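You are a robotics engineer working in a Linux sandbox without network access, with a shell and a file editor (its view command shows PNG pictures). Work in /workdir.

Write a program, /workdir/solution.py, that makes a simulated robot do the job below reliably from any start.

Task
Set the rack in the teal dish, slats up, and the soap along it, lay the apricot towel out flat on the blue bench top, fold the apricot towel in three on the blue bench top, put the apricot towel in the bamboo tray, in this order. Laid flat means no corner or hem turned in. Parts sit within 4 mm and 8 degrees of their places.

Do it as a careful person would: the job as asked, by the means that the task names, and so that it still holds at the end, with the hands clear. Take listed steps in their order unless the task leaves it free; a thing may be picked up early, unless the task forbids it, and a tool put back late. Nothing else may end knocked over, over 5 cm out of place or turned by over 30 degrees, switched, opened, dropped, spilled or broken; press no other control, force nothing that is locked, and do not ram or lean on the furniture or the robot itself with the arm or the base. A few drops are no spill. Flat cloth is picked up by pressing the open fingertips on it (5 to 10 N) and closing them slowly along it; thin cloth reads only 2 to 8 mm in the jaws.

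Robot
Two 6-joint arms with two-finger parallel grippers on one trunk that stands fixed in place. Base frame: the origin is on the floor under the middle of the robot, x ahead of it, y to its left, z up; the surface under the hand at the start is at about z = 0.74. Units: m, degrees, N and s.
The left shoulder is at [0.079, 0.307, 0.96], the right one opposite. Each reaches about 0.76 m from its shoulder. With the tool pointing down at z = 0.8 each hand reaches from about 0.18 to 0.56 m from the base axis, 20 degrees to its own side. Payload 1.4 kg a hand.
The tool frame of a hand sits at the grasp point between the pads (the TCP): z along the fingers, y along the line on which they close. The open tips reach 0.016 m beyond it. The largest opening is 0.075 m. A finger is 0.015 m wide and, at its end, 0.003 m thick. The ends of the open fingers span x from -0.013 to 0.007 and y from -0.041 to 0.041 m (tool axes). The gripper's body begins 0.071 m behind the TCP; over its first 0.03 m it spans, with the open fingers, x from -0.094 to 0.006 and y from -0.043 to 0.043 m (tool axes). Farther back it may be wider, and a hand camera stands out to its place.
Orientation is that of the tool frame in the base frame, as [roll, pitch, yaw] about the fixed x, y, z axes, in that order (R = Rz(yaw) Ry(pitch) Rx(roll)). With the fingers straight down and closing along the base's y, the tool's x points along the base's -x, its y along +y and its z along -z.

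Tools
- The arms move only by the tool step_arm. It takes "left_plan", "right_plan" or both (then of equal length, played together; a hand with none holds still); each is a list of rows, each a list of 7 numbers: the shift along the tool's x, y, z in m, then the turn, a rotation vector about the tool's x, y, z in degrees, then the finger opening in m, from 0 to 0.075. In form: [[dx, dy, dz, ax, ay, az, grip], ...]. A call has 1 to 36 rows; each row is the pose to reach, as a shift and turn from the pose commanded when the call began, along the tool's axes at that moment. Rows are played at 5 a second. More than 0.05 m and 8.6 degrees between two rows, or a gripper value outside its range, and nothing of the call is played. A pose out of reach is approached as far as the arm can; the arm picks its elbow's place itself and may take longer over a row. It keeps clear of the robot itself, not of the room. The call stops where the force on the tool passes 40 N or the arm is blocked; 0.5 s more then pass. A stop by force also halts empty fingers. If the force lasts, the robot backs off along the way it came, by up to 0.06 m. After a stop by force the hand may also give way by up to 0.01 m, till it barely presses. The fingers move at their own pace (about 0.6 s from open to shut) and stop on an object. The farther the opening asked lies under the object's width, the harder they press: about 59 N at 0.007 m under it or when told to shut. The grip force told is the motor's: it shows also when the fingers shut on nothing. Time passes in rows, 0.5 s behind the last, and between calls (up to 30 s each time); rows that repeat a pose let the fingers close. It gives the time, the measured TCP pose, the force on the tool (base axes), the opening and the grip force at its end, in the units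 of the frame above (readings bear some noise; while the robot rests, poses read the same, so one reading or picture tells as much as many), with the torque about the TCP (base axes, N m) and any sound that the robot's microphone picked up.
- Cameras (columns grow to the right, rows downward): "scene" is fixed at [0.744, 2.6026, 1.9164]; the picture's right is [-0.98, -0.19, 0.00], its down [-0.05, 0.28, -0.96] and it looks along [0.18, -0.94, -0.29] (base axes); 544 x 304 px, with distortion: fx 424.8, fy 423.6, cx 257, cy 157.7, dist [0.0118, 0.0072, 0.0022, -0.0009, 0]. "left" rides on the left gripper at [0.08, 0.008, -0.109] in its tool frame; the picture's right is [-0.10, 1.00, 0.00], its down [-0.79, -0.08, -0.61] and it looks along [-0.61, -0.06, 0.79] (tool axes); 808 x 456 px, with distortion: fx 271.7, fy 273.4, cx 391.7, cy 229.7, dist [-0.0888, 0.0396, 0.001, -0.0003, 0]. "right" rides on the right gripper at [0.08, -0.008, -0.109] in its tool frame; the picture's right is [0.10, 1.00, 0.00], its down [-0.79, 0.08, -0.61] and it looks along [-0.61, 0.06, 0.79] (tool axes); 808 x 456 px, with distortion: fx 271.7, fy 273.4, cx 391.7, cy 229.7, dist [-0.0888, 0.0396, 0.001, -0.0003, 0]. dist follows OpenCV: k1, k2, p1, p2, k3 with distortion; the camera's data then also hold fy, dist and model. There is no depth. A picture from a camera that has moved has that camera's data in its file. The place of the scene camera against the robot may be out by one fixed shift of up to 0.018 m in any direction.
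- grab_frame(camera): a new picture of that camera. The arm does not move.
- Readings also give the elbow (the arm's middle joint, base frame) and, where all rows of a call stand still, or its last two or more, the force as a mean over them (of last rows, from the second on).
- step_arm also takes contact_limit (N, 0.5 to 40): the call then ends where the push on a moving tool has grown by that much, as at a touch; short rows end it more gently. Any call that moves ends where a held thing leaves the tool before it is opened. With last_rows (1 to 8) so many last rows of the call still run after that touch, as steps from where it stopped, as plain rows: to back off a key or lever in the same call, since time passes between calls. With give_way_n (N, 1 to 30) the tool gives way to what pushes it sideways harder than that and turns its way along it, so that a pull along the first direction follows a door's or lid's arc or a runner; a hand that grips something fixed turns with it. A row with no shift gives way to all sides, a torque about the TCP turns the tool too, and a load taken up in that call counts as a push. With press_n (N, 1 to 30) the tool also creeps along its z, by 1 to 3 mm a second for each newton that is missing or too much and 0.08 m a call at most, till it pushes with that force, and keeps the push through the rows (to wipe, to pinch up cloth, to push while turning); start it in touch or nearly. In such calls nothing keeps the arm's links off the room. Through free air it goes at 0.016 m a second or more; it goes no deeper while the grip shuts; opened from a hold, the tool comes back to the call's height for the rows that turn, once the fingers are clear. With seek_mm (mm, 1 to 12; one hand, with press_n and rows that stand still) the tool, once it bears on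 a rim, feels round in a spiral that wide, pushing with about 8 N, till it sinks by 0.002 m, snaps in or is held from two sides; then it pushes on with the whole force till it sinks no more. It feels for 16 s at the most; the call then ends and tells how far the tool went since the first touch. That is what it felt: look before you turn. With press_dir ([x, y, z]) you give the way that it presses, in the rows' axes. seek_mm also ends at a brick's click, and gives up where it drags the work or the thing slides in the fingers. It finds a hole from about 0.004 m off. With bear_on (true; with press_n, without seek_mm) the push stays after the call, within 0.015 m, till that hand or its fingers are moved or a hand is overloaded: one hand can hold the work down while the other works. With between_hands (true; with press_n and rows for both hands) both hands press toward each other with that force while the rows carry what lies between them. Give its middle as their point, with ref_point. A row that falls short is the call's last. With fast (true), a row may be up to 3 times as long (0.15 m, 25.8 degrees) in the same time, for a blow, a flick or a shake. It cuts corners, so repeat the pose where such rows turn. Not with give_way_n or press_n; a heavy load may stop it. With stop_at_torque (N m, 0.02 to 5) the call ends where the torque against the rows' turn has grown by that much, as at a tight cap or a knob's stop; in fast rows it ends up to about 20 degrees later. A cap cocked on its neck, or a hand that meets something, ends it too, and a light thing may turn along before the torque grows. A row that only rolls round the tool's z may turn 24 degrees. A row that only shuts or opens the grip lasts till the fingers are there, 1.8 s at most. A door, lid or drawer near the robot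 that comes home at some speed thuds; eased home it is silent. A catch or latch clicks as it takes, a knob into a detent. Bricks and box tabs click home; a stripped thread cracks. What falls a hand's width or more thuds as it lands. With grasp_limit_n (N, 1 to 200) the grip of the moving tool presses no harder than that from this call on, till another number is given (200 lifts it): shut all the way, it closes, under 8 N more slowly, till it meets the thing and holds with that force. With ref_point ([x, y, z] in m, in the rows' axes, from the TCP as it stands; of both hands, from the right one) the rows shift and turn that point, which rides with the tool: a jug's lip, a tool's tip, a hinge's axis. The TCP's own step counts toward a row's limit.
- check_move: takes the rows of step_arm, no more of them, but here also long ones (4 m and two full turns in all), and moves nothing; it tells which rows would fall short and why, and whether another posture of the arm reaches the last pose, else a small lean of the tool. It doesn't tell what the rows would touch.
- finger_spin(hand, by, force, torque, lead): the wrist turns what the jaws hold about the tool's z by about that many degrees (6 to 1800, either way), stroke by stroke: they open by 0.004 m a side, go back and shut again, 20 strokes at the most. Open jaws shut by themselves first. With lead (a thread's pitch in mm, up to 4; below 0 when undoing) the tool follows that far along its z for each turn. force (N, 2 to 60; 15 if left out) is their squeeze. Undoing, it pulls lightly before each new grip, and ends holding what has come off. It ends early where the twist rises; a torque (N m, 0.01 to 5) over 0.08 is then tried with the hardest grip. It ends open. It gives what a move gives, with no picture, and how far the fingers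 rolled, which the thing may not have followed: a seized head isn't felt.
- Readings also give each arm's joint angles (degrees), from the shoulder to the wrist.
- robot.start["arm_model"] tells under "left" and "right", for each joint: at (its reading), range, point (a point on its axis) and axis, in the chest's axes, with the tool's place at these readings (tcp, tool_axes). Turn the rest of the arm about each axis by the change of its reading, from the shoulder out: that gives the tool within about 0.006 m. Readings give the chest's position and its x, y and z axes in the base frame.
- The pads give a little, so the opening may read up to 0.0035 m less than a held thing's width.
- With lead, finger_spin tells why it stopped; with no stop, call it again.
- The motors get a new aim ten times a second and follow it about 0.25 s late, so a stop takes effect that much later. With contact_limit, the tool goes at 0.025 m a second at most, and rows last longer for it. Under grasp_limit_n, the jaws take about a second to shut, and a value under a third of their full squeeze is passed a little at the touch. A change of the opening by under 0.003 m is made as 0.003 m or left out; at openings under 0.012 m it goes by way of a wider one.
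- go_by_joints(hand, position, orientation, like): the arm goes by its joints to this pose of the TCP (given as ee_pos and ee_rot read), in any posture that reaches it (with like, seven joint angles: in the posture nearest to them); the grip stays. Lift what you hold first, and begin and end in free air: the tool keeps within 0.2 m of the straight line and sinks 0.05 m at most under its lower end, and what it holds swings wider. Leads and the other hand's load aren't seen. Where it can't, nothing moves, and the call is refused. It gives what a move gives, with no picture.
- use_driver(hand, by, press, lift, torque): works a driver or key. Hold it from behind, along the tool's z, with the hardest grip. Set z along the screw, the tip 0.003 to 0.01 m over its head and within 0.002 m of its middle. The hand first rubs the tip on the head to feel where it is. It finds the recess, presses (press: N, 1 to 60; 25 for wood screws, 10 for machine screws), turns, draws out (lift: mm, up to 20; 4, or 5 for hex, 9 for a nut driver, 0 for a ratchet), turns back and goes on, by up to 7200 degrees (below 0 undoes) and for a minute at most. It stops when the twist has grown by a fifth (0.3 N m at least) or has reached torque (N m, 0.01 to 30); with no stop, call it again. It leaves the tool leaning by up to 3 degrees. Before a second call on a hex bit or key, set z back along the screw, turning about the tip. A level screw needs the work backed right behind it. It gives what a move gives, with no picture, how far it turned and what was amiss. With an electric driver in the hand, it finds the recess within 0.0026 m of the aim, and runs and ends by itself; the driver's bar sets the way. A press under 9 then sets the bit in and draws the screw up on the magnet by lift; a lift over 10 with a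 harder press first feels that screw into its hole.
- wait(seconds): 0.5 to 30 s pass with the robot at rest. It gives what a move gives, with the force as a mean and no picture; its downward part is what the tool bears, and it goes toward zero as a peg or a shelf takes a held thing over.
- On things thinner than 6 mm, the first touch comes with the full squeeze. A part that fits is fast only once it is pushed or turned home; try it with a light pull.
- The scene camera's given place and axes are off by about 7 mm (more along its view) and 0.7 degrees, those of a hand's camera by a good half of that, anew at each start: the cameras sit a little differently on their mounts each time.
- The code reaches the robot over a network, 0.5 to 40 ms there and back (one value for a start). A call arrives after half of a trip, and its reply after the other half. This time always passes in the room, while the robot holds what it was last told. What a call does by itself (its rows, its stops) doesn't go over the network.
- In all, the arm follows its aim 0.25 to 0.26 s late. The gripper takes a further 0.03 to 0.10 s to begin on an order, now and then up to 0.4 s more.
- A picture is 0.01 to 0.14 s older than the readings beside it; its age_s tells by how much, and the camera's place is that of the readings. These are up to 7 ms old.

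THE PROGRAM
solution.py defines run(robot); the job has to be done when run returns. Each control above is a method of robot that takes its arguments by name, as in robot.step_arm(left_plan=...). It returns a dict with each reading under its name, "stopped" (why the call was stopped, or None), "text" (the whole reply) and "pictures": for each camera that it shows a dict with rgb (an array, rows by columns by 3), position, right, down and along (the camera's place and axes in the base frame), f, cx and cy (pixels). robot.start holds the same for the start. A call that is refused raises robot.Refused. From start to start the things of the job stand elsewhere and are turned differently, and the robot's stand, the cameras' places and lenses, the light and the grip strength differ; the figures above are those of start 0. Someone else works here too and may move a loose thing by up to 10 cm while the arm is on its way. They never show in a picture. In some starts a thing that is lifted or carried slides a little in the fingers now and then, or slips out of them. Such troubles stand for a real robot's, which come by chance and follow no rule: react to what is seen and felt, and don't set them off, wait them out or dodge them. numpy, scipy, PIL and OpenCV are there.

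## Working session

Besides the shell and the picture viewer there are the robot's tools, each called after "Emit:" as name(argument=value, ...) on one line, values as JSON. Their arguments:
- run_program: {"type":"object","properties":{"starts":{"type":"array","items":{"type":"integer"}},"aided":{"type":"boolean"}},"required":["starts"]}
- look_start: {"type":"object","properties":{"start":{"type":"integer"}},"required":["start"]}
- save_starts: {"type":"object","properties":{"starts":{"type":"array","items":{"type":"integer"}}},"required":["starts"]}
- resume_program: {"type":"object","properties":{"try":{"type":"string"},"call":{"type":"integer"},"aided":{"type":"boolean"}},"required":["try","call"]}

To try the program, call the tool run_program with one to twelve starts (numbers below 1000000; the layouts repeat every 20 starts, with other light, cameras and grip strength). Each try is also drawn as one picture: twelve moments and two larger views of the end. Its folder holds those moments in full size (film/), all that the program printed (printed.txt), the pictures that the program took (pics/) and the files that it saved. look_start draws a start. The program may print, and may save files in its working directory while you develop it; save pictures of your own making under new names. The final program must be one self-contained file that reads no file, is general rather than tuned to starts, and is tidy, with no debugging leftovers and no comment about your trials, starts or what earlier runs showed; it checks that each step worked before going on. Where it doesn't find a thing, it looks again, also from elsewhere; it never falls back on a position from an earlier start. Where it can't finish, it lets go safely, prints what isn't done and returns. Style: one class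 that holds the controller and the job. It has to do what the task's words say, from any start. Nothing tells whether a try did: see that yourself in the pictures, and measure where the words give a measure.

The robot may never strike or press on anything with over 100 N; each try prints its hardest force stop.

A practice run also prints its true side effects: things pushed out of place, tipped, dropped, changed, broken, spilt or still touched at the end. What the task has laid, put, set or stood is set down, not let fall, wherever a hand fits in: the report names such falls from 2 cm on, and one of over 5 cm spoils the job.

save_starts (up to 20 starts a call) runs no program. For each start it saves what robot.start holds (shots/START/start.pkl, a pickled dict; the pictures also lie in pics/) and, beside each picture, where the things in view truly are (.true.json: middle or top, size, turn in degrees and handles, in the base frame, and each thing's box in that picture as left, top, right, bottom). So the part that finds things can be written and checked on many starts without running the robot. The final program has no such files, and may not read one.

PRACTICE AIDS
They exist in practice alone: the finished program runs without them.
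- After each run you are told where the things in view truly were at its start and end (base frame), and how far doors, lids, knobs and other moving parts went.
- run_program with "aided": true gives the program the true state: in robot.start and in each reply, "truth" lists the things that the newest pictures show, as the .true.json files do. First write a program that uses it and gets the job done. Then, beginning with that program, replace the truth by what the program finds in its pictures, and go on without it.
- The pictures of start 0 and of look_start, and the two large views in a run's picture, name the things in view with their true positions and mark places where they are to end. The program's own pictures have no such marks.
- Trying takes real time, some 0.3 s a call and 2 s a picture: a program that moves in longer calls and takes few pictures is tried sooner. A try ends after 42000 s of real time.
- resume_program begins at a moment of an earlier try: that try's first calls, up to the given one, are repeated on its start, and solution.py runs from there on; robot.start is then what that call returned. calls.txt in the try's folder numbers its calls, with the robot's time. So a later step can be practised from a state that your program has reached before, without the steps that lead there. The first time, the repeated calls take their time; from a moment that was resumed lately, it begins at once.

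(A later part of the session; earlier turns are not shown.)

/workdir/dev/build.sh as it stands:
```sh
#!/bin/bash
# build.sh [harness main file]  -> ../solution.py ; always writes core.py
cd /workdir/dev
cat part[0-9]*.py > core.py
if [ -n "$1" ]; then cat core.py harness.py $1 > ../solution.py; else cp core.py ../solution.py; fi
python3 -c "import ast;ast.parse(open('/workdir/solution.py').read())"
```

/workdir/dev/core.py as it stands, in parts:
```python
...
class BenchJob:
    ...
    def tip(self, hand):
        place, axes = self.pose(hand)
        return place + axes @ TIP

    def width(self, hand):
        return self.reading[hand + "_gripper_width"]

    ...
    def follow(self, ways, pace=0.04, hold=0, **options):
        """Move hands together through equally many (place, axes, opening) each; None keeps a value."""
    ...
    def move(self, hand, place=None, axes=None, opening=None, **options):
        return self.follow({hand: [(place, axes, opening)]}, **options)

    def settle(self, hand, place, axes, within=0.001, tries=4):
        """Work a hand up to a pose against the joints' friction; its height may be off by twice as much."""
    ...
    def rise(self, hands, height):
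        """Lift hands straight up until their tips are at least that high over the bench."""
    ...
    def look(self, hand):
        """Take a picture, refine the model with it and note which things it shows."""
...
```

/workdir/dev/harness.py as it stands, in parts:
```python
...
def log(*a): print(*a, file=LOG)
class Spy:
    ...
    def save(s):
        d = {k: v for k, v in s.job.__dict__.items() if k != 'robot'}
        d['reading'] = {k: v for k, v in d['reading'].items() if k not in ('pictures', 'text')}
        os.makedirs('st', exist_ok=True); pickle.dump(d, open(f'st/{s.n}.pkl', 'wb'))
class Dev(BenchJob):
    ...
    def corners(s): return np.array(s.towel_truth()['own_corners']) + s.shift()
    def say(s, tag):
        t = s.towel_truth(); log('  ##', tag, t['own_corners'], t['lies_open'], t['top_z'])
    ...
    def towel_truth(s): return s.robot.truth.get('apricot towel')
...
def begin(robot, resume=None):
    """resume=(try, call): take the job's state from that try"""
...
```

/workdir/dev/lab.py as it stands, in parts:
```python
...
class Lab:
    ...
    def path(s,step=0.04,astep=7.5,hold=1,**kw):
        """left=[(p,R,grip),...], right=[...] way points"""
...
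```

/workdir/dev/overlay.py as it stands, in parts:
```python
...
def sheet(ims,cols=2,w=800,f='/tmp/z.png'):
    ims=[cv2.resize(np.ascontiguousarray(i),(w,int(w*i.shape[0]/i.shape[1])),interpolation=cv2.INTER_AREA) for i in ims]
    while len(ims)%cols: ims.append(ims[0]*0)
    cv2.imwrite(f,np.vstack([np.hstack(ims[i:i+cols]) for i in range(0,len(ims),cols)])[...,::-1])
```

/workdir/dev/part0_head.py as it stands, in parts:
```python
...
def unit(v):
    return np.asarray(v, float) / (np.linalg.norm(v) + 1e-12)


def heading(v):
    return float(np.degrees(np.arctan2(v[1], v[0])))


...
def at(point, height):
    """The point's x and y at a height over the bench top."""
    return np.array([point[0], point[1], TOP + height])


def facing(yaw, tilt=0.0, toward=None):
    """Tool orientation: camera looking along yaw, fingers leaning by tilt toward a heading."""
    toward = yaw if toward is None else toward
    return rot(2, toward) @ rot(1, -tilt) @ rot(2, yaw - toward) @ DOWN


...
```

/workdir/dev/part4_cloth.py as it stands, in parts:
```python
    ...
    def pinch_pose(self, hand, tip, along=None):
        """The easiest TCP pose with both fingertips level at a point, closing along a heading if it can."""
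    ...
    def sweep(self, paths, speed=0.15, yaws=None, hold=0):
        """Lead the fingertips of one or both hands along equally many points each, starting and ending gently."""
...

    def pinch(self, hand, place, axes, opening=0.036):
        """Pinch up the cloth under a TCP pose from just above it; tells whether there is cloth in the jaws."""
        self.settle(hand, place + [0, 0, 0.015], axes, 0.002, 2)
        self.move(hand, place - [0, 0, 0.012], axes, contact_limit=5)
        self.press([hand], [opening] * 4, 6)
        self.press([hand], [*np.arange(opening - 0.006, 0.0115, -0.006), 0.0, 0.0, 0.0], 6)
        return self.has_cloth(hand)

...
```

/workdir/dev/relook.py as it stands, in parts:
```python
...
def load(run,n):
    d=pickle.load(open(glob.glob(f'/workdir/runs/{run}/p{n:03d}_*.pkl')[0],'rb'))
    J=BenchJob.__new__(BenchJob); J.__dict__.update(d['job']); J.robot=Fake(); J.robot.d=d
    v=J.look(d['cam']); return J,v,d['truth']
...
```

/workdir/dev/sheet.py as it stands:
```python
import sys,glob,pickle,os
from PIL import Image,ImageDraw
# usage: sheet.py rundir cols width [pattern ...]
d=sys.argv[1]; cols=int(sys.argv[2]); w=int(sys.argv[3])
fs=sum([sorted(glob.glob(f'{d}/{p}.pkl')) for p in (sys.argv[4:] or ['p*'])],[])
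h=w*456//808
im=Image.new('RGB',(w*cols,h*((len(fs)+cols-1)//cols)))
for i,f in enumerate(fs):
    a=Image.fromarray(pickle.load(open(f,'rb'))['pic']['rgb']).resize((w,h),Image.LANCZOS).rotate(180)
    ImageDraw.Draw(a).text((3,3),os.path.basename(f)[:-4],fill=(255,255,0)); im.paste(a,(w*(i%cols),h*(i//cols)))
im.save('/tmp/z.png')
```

Emit:
run_program(starts=[11,31,51,71], aided=true)

```text
start 11: the program ran to its end; ended at 44 s after 25 calls; force stops 0; side effects: towel basket was pushed out of place; picture: runs/010_start11/film.png
truly, at the start (base frame, m): teal soap dish middle [0.431, 0.084, 0.748], turned 41.0 degrees; slatted soap rack middle [0.416, -0.059, 0.751], turned 56.0 degrees; lavender guest soap middle [0.392, 0.199, 0.752], turned 64.0 degrees; apricot towel middle [0.481, -0.249, 0.76], its own corners [[0.397, -0.148, 0.769], [0.382, -0.328, 0.747], [0.556, -0.353, 0.782], [0.58, -0.164, 0.747]], 31% lying open; blue bench top top [0.678, 0.22, 0.74], turned -90.0 degrees; guest tray top [0.532, 0.622, 0.745], turned -89.0 degrees; towel basket middle [0.483, -0.25, 0.757], turned -95.0 degrees
truly, at the end (base frame, m): teal soap dish middle [0.431, 0.084, 0.748], turned 41.0 degrees; slatted soap rack middle [0.364, -0.009, 0.751], turned 35.0 degrees; lavender guest soap middle [0.392, 0.199, 0.752], turned 64.0 degrees; apricot towel middle [0.372, -0.202, 0.761], its own corners [[0.259, -0.282, 0.778], [0.426, -0.32, 0.747], [0.49, -0.152, 0.784], [0.314, -0.086, 0.748]], 32% lying open; blue bench top top [0.678, 0.22, 0.74], turned -90.0 degrees; guest tray top [0.532, 0.622, 0.745], turned -89.0 degrees; towel basket middle [0.373, -0.204, 0.757], turned -18.0 degrees; flush valve board middle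 [0.688, 0.22, 0.548], turned -90.0 degrees
25 [[0.259, -0.282, 0.778], [0.426, -0.32, 0.747], [0.49, -0.152, 0.784], [0.314, -0.086, 0.748]] real 253

start 31: the program ran to its end; ended at 45 s after 25 calls; force stops 0; side effects: none; picture: runs/010_start31/film.png
truly, at the start (base frame, m): teal soap dish middle [0.431, 0.084, 0.748], turned 41.0 degrees; slatted soap rack middle [0.416, -0.059, 0.751], turned 56.0 degrees; lavender guest soap middle [0.392, 0.199, 0.752], turned 64.0 degrees; apricot towel middle [0.481, -0.249, 0.76], its own corners [[0.397, -0.148, 0.769], [0.382, -0.328, 0.747], [0.556, -0.353, 0.782], [0.58, -0.164, 0.747]], 31% lying open; blue bench top top [0.678, 0.22, 0.74], turned -90.0 degrees; guest tray top [0.531, 0.622, 0.745], turned -89.0 degrees; towel basket middle [0.483, -0.249, 0.757], turned -95.0 degrees
truly, at the end (base frame, m): teal soap dish middle [0.431, 0.084, 0.748], turned 41.0 degrees; slatted soap rack middle [0.416, -0.059, 0.751], turned 56.0 degrees; lavender guest soap middle [0.392, 0.199, 0.752], turned 64.0 degrees; apricot towel middle [0.481, -0.249, 0.76], its own corners [[0.396, -0.155, 0.758], [0.382, -0.328, 0.747], [0.556, -0.352, 0.782], [0.58, -0.164, 0.747]], 31% lying open; blue bench top top [0.678, 0.22, 0.74], turned -90.0 degrees; guest tray top [0.531, 0.622, 0.745], turned -89.0 degrees; towel basket middle [0.483, -0.249, 0.757], turned -95.0 degrees
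25 [[0.396, -0.155, 0.758], [0.382, -0.328, 0.747], [0.556, -0.352, 0.782], [0.58, -0.164, 0.747]] real 301

start 51: the program ran to its end; ended at 40 s after 25 calls; force stops 0; side effects: apricot towel is still touched; picture: runs/010_start51/film.png
truly, at the start (base frame, m): teal soap dish middle [0.431, 0.084, 0.748], turned 41.0 degrees; slatted soap rack middle [0.416, -0.059, 0.751], turned 56.0 degrees; lavender guest soap middle [0.392, 0.199, 0.752], turned 64.0 degrees; apricot towel middle [0.481, -0.249, 0.76], its own corners [[0.397, -0.148, 0.769], [0.382, -0.328, 0.747], [0.556, -0.353, 0.782], [0.58, -0.164, 0.747]], 31% lying open; blue bench top top [0.678, 0.22, 0.74], turned -90.0 degrees; guest tray top [0.531, 0.622, 0.745], turned -89.0 degrees; towel basket middle [0.483, -0.249, 0.757], turned -95.0 degrees
truly, at the end (base frame, m): teal soap dish middle [0.431, 0.084, 0.748], turned 41.0 degrees; slatted soap rack middle [0.416, -0.059, 0.751], turned 56.0 degrees; lavender guest soap middle [0.392, 0.199, 0.752], turned 64.0 degrees; apricot towel middle [0.594, -0.302, 0.849], its own corners [[0.458, -0.213, 0.747], [0.681, -0.146, 0.743], [0.63, -0.365, 0.812], [0.594, -0.325, 0.974]], 34% lying open; blue bench top top [0.678, 0.22, 0.74], turned -90.0 degrees; guest tray top [0.531, 0.622, 0.745], turned -89.0 degrees; towel basket middle [0.483, -0.249, 0.757], turned -95.0 degrees
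25 [[0.458, -0.213, 0.747], [0.681, -0.146, 0.743], [0.63, -0.365, 0.812], [0.594, -0.325, 0.974]] real 402

start 71: the program ran to its end; ended at 44 s after 24 calls; force stops 0; side effects: none; picture: runs/010_start71/film.png
truly, at the start (base frame, m): teal soap dish middle [0.431, 0.084, 0.748], turned 41.0 degrees; slatted soap rack middle [0.416, -0.059, 0.751], turned 56.0 degrees; lavender guest soap middle [0.392, 0.199, 0.752], turned 64.0 degrees; apricot towel middle [0.481, -0.249, 0.76], its own corners [[0.397, -0.148, 0.769], [0.382, -0.328, 0.747], [0.556, -0.353, 0.782], [0.58, -0.164, 0.747]], 31% lying open; blue bench top top [0.678, 0.22, 0.74], turned -90.0 degrees; guest tray top [0.532, 0.622, 0.745], turned -89.0 degrees; towel basket middle [0.483, -0.25, 0.757], turned -95.0 degrees
truly, at the end (base frame, m): teal soap dish middle [0.431, 0.084, 0.748], turned 41.0 degrees; slatted soap rack middle [0.416, -0.059, 0.751], turned 56.0 degrees; lavender guest soap middle [0.392, 0.199, 0.752], turned 64.0 degrees; apricot towel middle [0.481, -0.249, 0.76], its own corners [[0.397, -0.148, 0.768], [0.382, -0.325, 0.747], [0.556, -0.352, 0.78], [0.58, -0.164, 0.747]], 31% lying open; blue bench top top [0.678, 0.22, 0.74], turned -90.0 degrees; guest tray top [0.532, 0.622, 0.745], turned -89.0 degrees; towel basket middle [0.483, -0.25, 0.757], turned -95.0 degrees
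24 [[0.397, -0.148, 0.768], [0.382, -0.325, 0.747], [0.556, -0.352, 0.78], [0.58, -0.164, 0.747]] real 293
```

```bash
cd /workdir; for s in 11 31 51 71; do echo == $s; sed -n '11,22p' runs/010_start$s/log.txt | grep -v look | cut -c1-150; done; python3 - <<'E'
import glob,pickle,sys,numpy as np
sys.path.insert(0,'/workdir/dev'); import overlay
ims=[]
for s in(11,31,51,71):
    fs=sorted(glob.glob(f'/workdir/runs/010_start{s}/p*.pkl'))
    for f in fs[6:8]: ims.append(pickle.load(open(f,'rb'))['pic']['rgb'][::-1,::-1][120:420,200:600])
overlay.sheet(ims,4,440)
E
```

```text
== 11
  pinch pose right [ 0.399 -0.309  0.747] (np.float64(12.996827995948138), -46.50477472899948, np.float64(0.0))
11 12.9 play_rows<grab 8 R[ 0.396 -0.31   0.054] w0.0360 F[0.1, 0.9, 0.3] 
13 14.2 play_rows<move<settle 3 R[ 0.396 -0.31   0.037] w0.0360 F[-1.1, -0.7, 13.1] 
14 15.1 play_rows<move<settle 2 R[ 0.396 -0.31   0.036] w0.0362 F[-2.2, -1.4, 22.7] 
15 16.2 play_rows<move<pinch 2 R[ 0.387 -0.31   0.035] w0.0360 F[-0.6, -0.3, -1.2] stopped in row 1 (right hand): the force on the tool changed
16 17.5 press<pinch<grab 4 R[ 0.388 -0.31   0.034] w0.0360 F[0.0, -0.2, 6.2] 
17 24.6 press<pinch<grab 7 R[ 0.396 -0.314  0.033] w0.0029 F[-1.1, -1.1, 8.6] 
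  ## pinched True [[0.282, -0.191, 0.774], [0.409, -0.322, 0.747], [0.545, -0.197, 0.784], [0.417, -0.06, 0.747]] 0.32 0.798
19 27.0 play_rows<sweep 22 R[ 0.408 -0.312  0.156] w0.0000 F[1.0, -0.2, 0.0] stopped in row 9 (right hand): the held thing left the tool;
  ## up [[0.259, -0.282, 0.778], [0.426, -0.32, 0.747], [0.491, -0.152, 0.784], [0.314, -0.086, 0.748]] 0.32 0.797
== 31
  pinch pose right [ 0.418 -0.173  0.769] (np.float64(7.322263175543981), 42.018176871886936, np.float64(0.0))
11 14.2 play_rows<grab 11 R[ 0.416 -0.174  0.054] w0.0359 F[0.2, 0.1, -0.3] 
13 15.5 play_rows<move<settle 3 R[ 0.415 -0.173  0.036] w0.0359 F[-0.8, -0.9, 11.1] 
14 16.4 play_rows<move<settle 2 R[ 0.416 -0.174  0.035] w0.0359 F[-0.7, 0.1, 15.2] 
15 17.6 play_rows<move<pinch 2 R[ 0.414 -0.174  0.037] w0.0359 F[-0.6, 0.4, 0.0] stopped in row 1 (right hand): the force on the tool changed
16 19.0 press<pinch<grab 4 R[ 0.418 -0.172  0.029] w0.0359 F[-3.0, -0.4, 1.9] 
17 26.9 press<pinch<grab 7 R[ 0.418 -0.172  0.012] w0.0006 F[0.6, 0.4, 7.7] 
  ## pinched False [[0.409, -0.156, 0.749], [0.382, -0.328, 0.747], [0.556, -0.352, 0.782], [0.58, -0.164, 0.747]] 0.3 0.796
19 28.8 play_rows<sweep 21 R[ 0.417 -0.176  0.102] w0.0000 F[-1.7, -0.6, -1.3] stopped in row 6 (right hand): the held thing left the tool;
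  ## up [[0.396, -0.155, 0.758], [0.382, -0.328, 0.747], [0.556, -0.352, 0.782], [0.58, -0.164, 0.747]] 0.31 0.796
== 51
  pinch pose right [ 0.553 -0.183  0.747] (np.float64(18.58835893210687), -46.64784088889318, np.float64(3.0000000000000444))
11 13.4 play_rows<grab 8 R[ 0.556 -0.184  0.064] w0.0360 F[0.3, 0.6, 0.0] 
13 14.9 play_rows<move<settle 4 R[ 0.554 -0.183  0.025] w0.0360 F[-7.0, -1.0, 2.4] 
14 15.6 play_rows<move<settle 1 R[ 0.555 -0.184  0.021] w0.0360 F[-6.6, -1.2, 2.9] 
15 16.7 play_rows<move<pinch 1 R[ 0.555 -0.183  0.022] w0.0360 F[1.9, 0.9, 1.7] stopped in row 1 (right hand): the force on the tool changed
16 18.0 press<pinch<grab 4 R[ 0.556 -0.182  0.018] w0.0360 F[0.1, -0.2, 4.8] 
17 20.3 press<pinch<grab 7 R[ 0.557 -0.183  0.017] w0.0080 F[2.6, 1.1, 6.3] 
  ## pinched True [[0.397, -0.148, 0.769], [0.382, -0.328, 0.747], [0.556, -0.352, 0.781], [0.575, -0.162, 0.747]] 0.31 0.793
19 25.4 play_rows<sweep 22 R[ 0.505 -0.246  0.503] w0.0070 F[-3.5, -0.9, -6.6] 
  ## up [[0.44, -0.18, 0.903], [0.526, -0.212, 0.81], [0.518, -0.312, 1.052], [0.519, -0.212, 1.202]] 0.13 1.255
== 71
  pinch pose right [ 0.416 -0.301  0.747] (np.float64(12.688124919452633), -52.689727644400236, np.float64(0.0))
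11 13.6 play_rows<grab 8 R[ 0.416 -0.303  0.054] w0.0360 F[0.6, 0.4, 1.1] 
13 14.9 play_rows<move<settle 3 R[ 0.415 -0.301  0.019] w0.0360 F[-1.9, 0.3, 1.3] 
14 16.5 play_rows<move<pinch 1 R[ 0.418 -0.301  0.011] w0.0360 F[0.7, -0.5, 1.6] stopped in row 1 (right hand): the force on the tool changed
15 17.8 press<pinch<grab 4 R[ 0.419 -0.301  0.01 ] w0.0360 F[0.0, -0.7, 5.3] 
16 24.8 press<pinch<grab 7 R[ 0.421 -0.3    0.009] w0.0029 F[-2.2, -0.6, 8.8] 
  ## pinched True [[0.397, -0.148, 0.768], [0.385, -0.318, 0.748], [0.556, -0.352, 0.78], [0.58, -0.164, 0.747]] 0.31 0.796
18 26.2 play_rows<sweep 22 R[ 0.417 -0.299  0.036] w0.0004 F[-0.3, -0.7, -1.5] stopped in row 4 (right hand): the held thing left the tool;
  ## up [[0.397, -0.148, 0.768], [0.382, -0.325, 0.747], [0.556, -0.352, 0.78], [0.58, -0.164, 0.747]] 0.31 0.796
19 32.5 play_rows<sweep 28 R[0.589 0.059 0.518] w0.0004 F[-2.1, -2.4, -3.1] 
```

View /tmp/z.png

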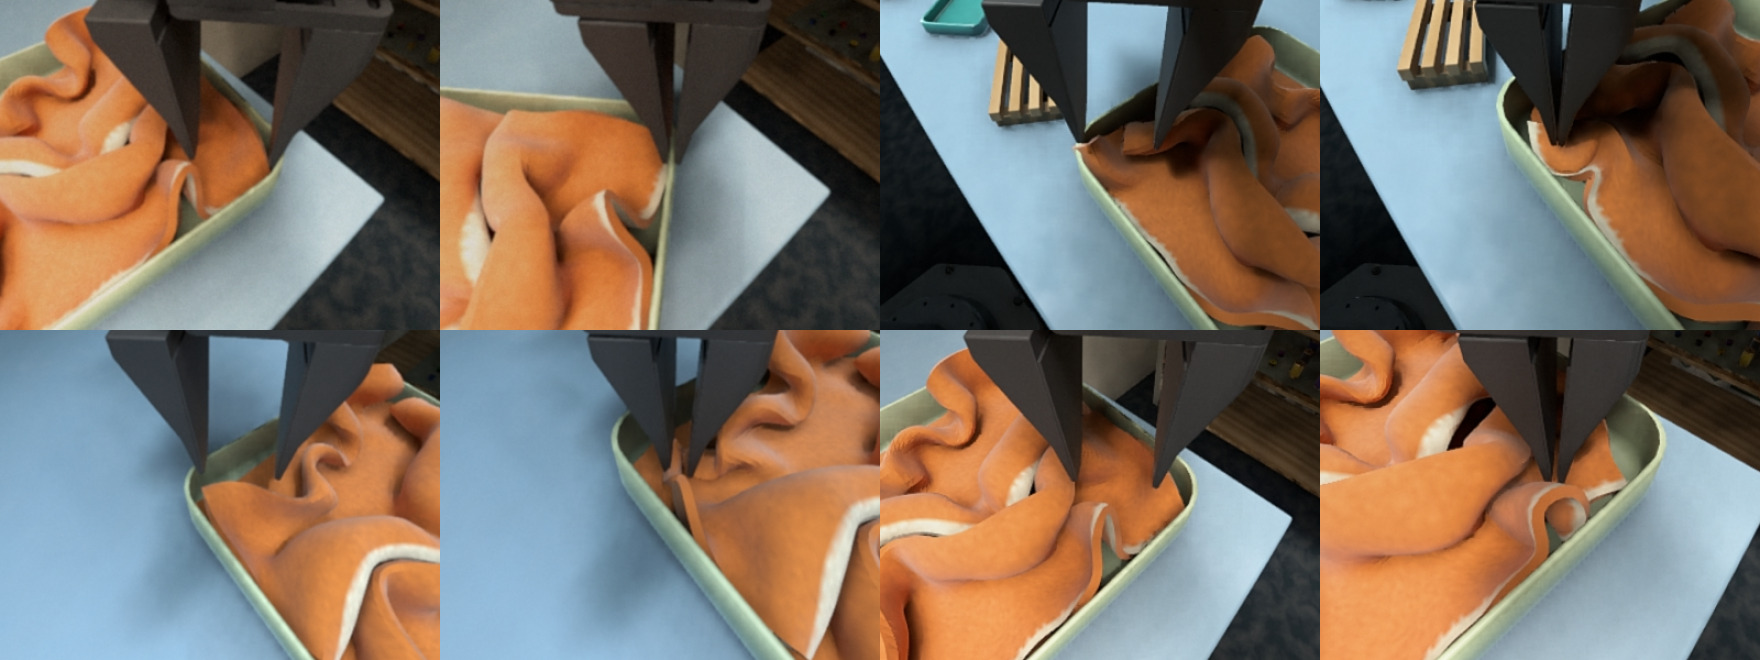

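```bash
cd /workdir; tail -8 runs/010_start51/log.txt | cut -c1-170; cd dev; python3 - <<'E'
s=open('part4_cloth.py').read()
s=s.replace("0.0115, -0.006), 0.0, 0.0, 0.0], 6)","0.0115, -0.006), 0.0], force)").replace("axes, opening=0.036):","axes, opening=0.05, force=7):").replace("[opening] * 4, 6)","[opening] * 3, force)")
s=s.replace('''        self.settle(hand, place + [0, 0, 0.015], axes, 0.002, 2)
        self.move(hand, place - [0, 0, 0.012], axes, contact_limit=5)
''','''        self.move(hand, place - [0, 0, 0.012], axes, pace=0.01, contact_limit=6)
''')
open('part4_cloth.py','w').write(s)
E
cat > g_common.py <<'E'
def grab(J,h,pt,along=None,op=0.05,z=0.0,force=7):
    o=J.pinch_pose(h,at(pt,z),along); log('  pinch pose',h,pt,o and (round(heading(o[2][:,1])-90),round(np.degrees(np.arccos(-o[2][2,2])))))
    _,p,R=o
    J.rise([h],0.09); J.follow({h:[(p+[0,0,.08],R,op),(p+[0,0,.035],R,op)]},hold=1); J.look(h)
    ok=J.pinch(h,p,R,op,force); J.look(h); J.say('pinched %s %.4f'%(ok,J.width(h))); return ok
def done(J):
    J.robot.save(); t=J.towel_truth(); print(J.robot.n,'w',J.width('left'),J.width('right'),'real', round(time.time() - J.robot.t0))
E
cat > /tmp/m.py <<'E'
def run(robot):
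    J = begin(robot,('010_start51',20))
    xs=.59; ys=.06
    J.move('left',np.array([.36,.36,.97]),facing(-45,35),hold=1); J.look('left')
    J.sweep({'right':[at((xs,ys+.02),.45),at((xs,ys-.12),.36),at((xs,ys-.26),.33)]},.1); J.say('laid')
    J.move('left',np.array([xs-.08,.18,.92]),facing(-25,20),hold=1); J.look('left')
    K=J.corners(); u=unit((J.tip('right')-K[1])*[1,1,0])
    grab(J,'left',K[1]+u*.025,heading(u),.055)
    t=J.tip('left'); J.sweep({'left':[at(t,.05),at((.57,.2),.3)],'right':[J.tip('right'),at((.57,-.22),.3)]},.12); J.say('diag'); J.look('left'); J.look('right')
    done(J)
E
cat g_common.py /tmp/m.py > m.py; ./build.sh m.py
```

```text
20 29.0 play_rows<sweep 15 R[0.592 0.062 0.517] w0.0070 F[-1.5, -0.9, -2.6] 
  ## over [[0.52, 0.127, 0.91], [0.639, 0.099, 0.82], [0.583, 0.01, 1.061], [0.617, 0.102, 1.217]] 0.12 1.264
21 31.3 play_rows<move 9 L[0.367 0.353 0.216] w0.0750 F[0.6, -0.6, 0.7] 
22 look left ['dish', 'soap', 'tray'] [[0.527, 0.126, 0.909], [0.629, 0.1, 0.82], [0.58, 0.007, 1.062], [0.616, 0.102, 1.217]] 0.12
23 38.3 play_rows<sweep 31 R[ 0.595 -0.357  0.284] w0.0070 F[2.6, 0.1, 0.3] 
  ## laid [[0.458, -0.213, 0.747], [0.681, -0.146, 0.743], [0.63, -0.371, 0.812], [0.594, -0.325, 0.973]] 0.34 1.03
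24 40.2 play_rows<move 7 L[0.512 0.175 0.165] w0.0750 F[-3.8, 1.5, -0.4] 
25 look left ['dish', 'rack'] [[0.458, -0.213, 0.747], [0.681, -0.146, 0.743], [0.63, -0.365, 0.812], [0.594, -0.325, 0.974]] 0.34
```

Emit:
resume_program(try="010_start51", call=20, aided=true)

```text
start 51: the program crashed; ended at 39 s after 5 calls; force stops 0; side effects: apricot towel is still touched; picture: runs/011_start51/film.png
truly, at the start (base frame, m): teal soap dish middle [0.431, 0.084, 0.748], turned 41.0 degrees; slatted soap rack middle [0.416, -0.059, 0.751], turned 56.0 degrees; lavender guest soap middle [0.392, 0.199, 0.752], turned 64.0 degrees; apricot towel middle [0.481, -0.249, 0.76], its own corners [[0.397, -0.148, 0.769], [0.382, -0.328, 0.747], [0.556, -0.353, 0.782], [0.58, -0.164, 0.747]], 31% lying open; blue bench top top [0.678, 0.22, 0.74], turned -90.0 degrees; guest tray top [0.531, 0.622, 0.745], turned -89.0 degrees; towel basket middle [0.483, -0.249, 0.757], turned -95.0 degrees
truly, at the end (base frame, m): teal soap dish middle [0.431, 0.084, 0.748], turned 41.0 degrees; slatted soap rack middle [0.416, -0.059, 0.751], turned 56.0 degrees; lavender guest soap middle [0.392, 0.199, 0.752], turned 64.0 degrees; apricot towel middle [0.594, -0.167, 0.888], its own corners [[0.489, -0.14, 0.775], [0.645, -0.02, 0.743], [0.64, -0.177, 0.871], [0.594, -0.164, 1.028]], 21% lying open; blue bench top top [0.678, 0.22, 0.74], turned -90.0 degrees; guest tray top [0.531, 0.622, 0.745], turned -89.0 degrees; towel basket middle [0.483, -0.249, 0.757], turned -95.0 degrees
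Traceback (most recent call last):
  File "solution.py", line 1057, in run
    grab(J,'left',K[1]+u*.025,heading(u),.055)
    ~~~~^^^^^^^^^^^^^^^^^^^^^^^^^^^^^^^^^^^^^^
  File "solution.py", line 1045, in grab
    _,p,R=o
    ^^^^^
TypeError: cannot unpack non-iterable NoneType object
```

```bash
cd /workdir/dev; cat > /tmp/m.py <<'E'
def run(robot):
    J = begin(robot,('010_start51',20))
    J.move('left',np.array([.36,.42,.97]),facing(-45,35),hold=1)
    J.sweep({'right':[at((.535,.13),.5),at((.535,.14),.45),at((.535,.03),.38),at((.535,-.1),.34)]},.1); J.say('laid')
    J.move('left',np.array([.5,.22,.9]),facing(-25,20),hold=1); J.look('left')
    K=J.corners(); u=unit((J.tip('right')-K[1])*[1,1,0])
    grab(J,'left',K[1]+u*.025,heading(u),.055)
    t=J.tip('left'); J.sweep({'left':[at(t,.05),at((.57,.27),.25)],'right':[J.tip('right'),at((.55,-.1),.42)]},.12); J.say('diag'); J.look('left'); J.look('right')
    done(J)
E
cat g_common.py /tmp/m.py > m.py; ./build.sh m.py
```

```text
(no output)
```

Emit:
resume_program(try="010_start51", call=20, aided=true)

```text
start 51: the program ran to its end; ended at 57 s after 13 calls; force stops 0; side effects: apricot towel is still touched; picture: runs/012_start51/film.png
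truly, at the start (base frame, m): teal soap dish middle [0.431, 0.084, 0.748], turned 41.0 degrees; slatted soap rack middle [0.416, -0.059, 0.751], turned 56.0 degrees; lavender guest soap middle [0.392, 0.199, 0.752], turned 64.0 degrees; apricot towel middle [0.481, -0.249, 0.76], its own corners [[0.397, -0.148, 0.769], [0.382, -0.328, 0.747], [0.556, -0.353, 0.782], [0.58, -0.164, 0.747]], 31% lying open; blue bench top top [0.678, 0.22, 0.74], turned -90.0 degrees; guest tray top [0.531, 0.622, 0.745], turned -89.0 degrees; towel basket middle [0.483, -0.249, 0.757], turned -95.0 degrees
truly, at the end (base frame, m): teal soap dish middle [0.431, 0.084, 0.748], turned 41.0 degrees; slatted soap rack middle [0.416, -0.059, 0.751], turned 56.0 degrees; lavender guest soap middle [0.392, 0.199, 0.752], turned 64.0 degrees; apricot towel middle [0.556, 0.05, 1.01], its own corners [[0.525, 0.039, 0.833], [0.545, 0.288, 0.916], [0.608, -0.067, 0.944], [0.529, -0.047, 1.14]], 22% lying open; blue bench top top [0.678, 0.22, 0.74], turned -90.0 degrees; guest tray top [0.531, 0.622, 0.745], turned -89.0 degrees; towel basket middle [0.483, -0.249, 0.757], turned -95.0 degrees; bamboo tray middle [0.531, 0.622, 0.75], turned -89.0 degrees
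33 w 0.004 0.007 real 378
```

```bash
cd /workdir; cat > dev/last.sh <<'E'
#!/bin/bash
# last.sh [cols] [width] : log and picture sheet of the newest run
cd /workdir; d=$(ls -d runs/* | tail -1); echo $d
sed 's/play_rows<//; s/ look .*\] \[\[/ look [[/' $d/log.txt | grep -v '^[0-9]* look' | cut -c1-150; python3 dev/sheet.py $d ${1:-3} ${2:-560}
E
chmod +x dev/last.sh; dev/last.sh
```

```text
runs/012_start51
21 31.3 move 9 L[0.366 0.413 0.216] w0.0750 F[-1.9, -2.0, -2.0] 
22 36.9 sweep 25 R[ 0.539 -0.1    0.345] w0.0070 F[4.1, 1.1, 2.3] 
  ## laid [[0.574, -0.154, 0.757], [0.552, 0.052, 0.743], [0.602, -0.097, 0.879], [0.529, -0.068, 1.034]] 0.17 1.092
23 39.0 move 8 L[0.507 0.218 0.146] w0.0750 F[-4.5, 1.2, -0.3] 
  pinch pose left [0.546 0.027 0.743] (-7, 18)
25 41.6 grab 9 L[0.545 0.03  0.027] w0.0550 F[-2.3, 0.9, 0.1] 
27 43.1 move<pinch 4 L[0.541 0.029 0.015] w0.0550 F[2.6, -2.3, -0.9] stopped in row 1 (left hand): the force on the tool changed 
28 44.2 press<pinch<grab 3 L[0.543 0.029 0.013] w0.0550 F[-2.7, 1.8, 0.4] 
29 51.9 press<pinch<grab 8 L[0.555 0.022 0.008] w0.0037 F[0.3, -0.5, 8.4] 
  ## pinched True 0.0037 [[0.572, -0.153, 0.756], [0.574, 0.059, 0.749], [0.602, -0.092, 0.88], [0.531, -0.07, 1.032]] 0.18 1.091
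31 56.6 sweep 19 L[0.573 0.258 0.227] w0.0040 F[3.2, -2.2, 2.9] R[ 0.551 -0.093  0.407] w0.0070 F[0.1, 1.4, -1.3] 
  ## diag [[0.528, 0.039, 0.833], [0.545, 0.289, 0.916], [0.605, -0.063, 0.944], [0.529, -0.047, 1.14]] 0.22 1.156
```

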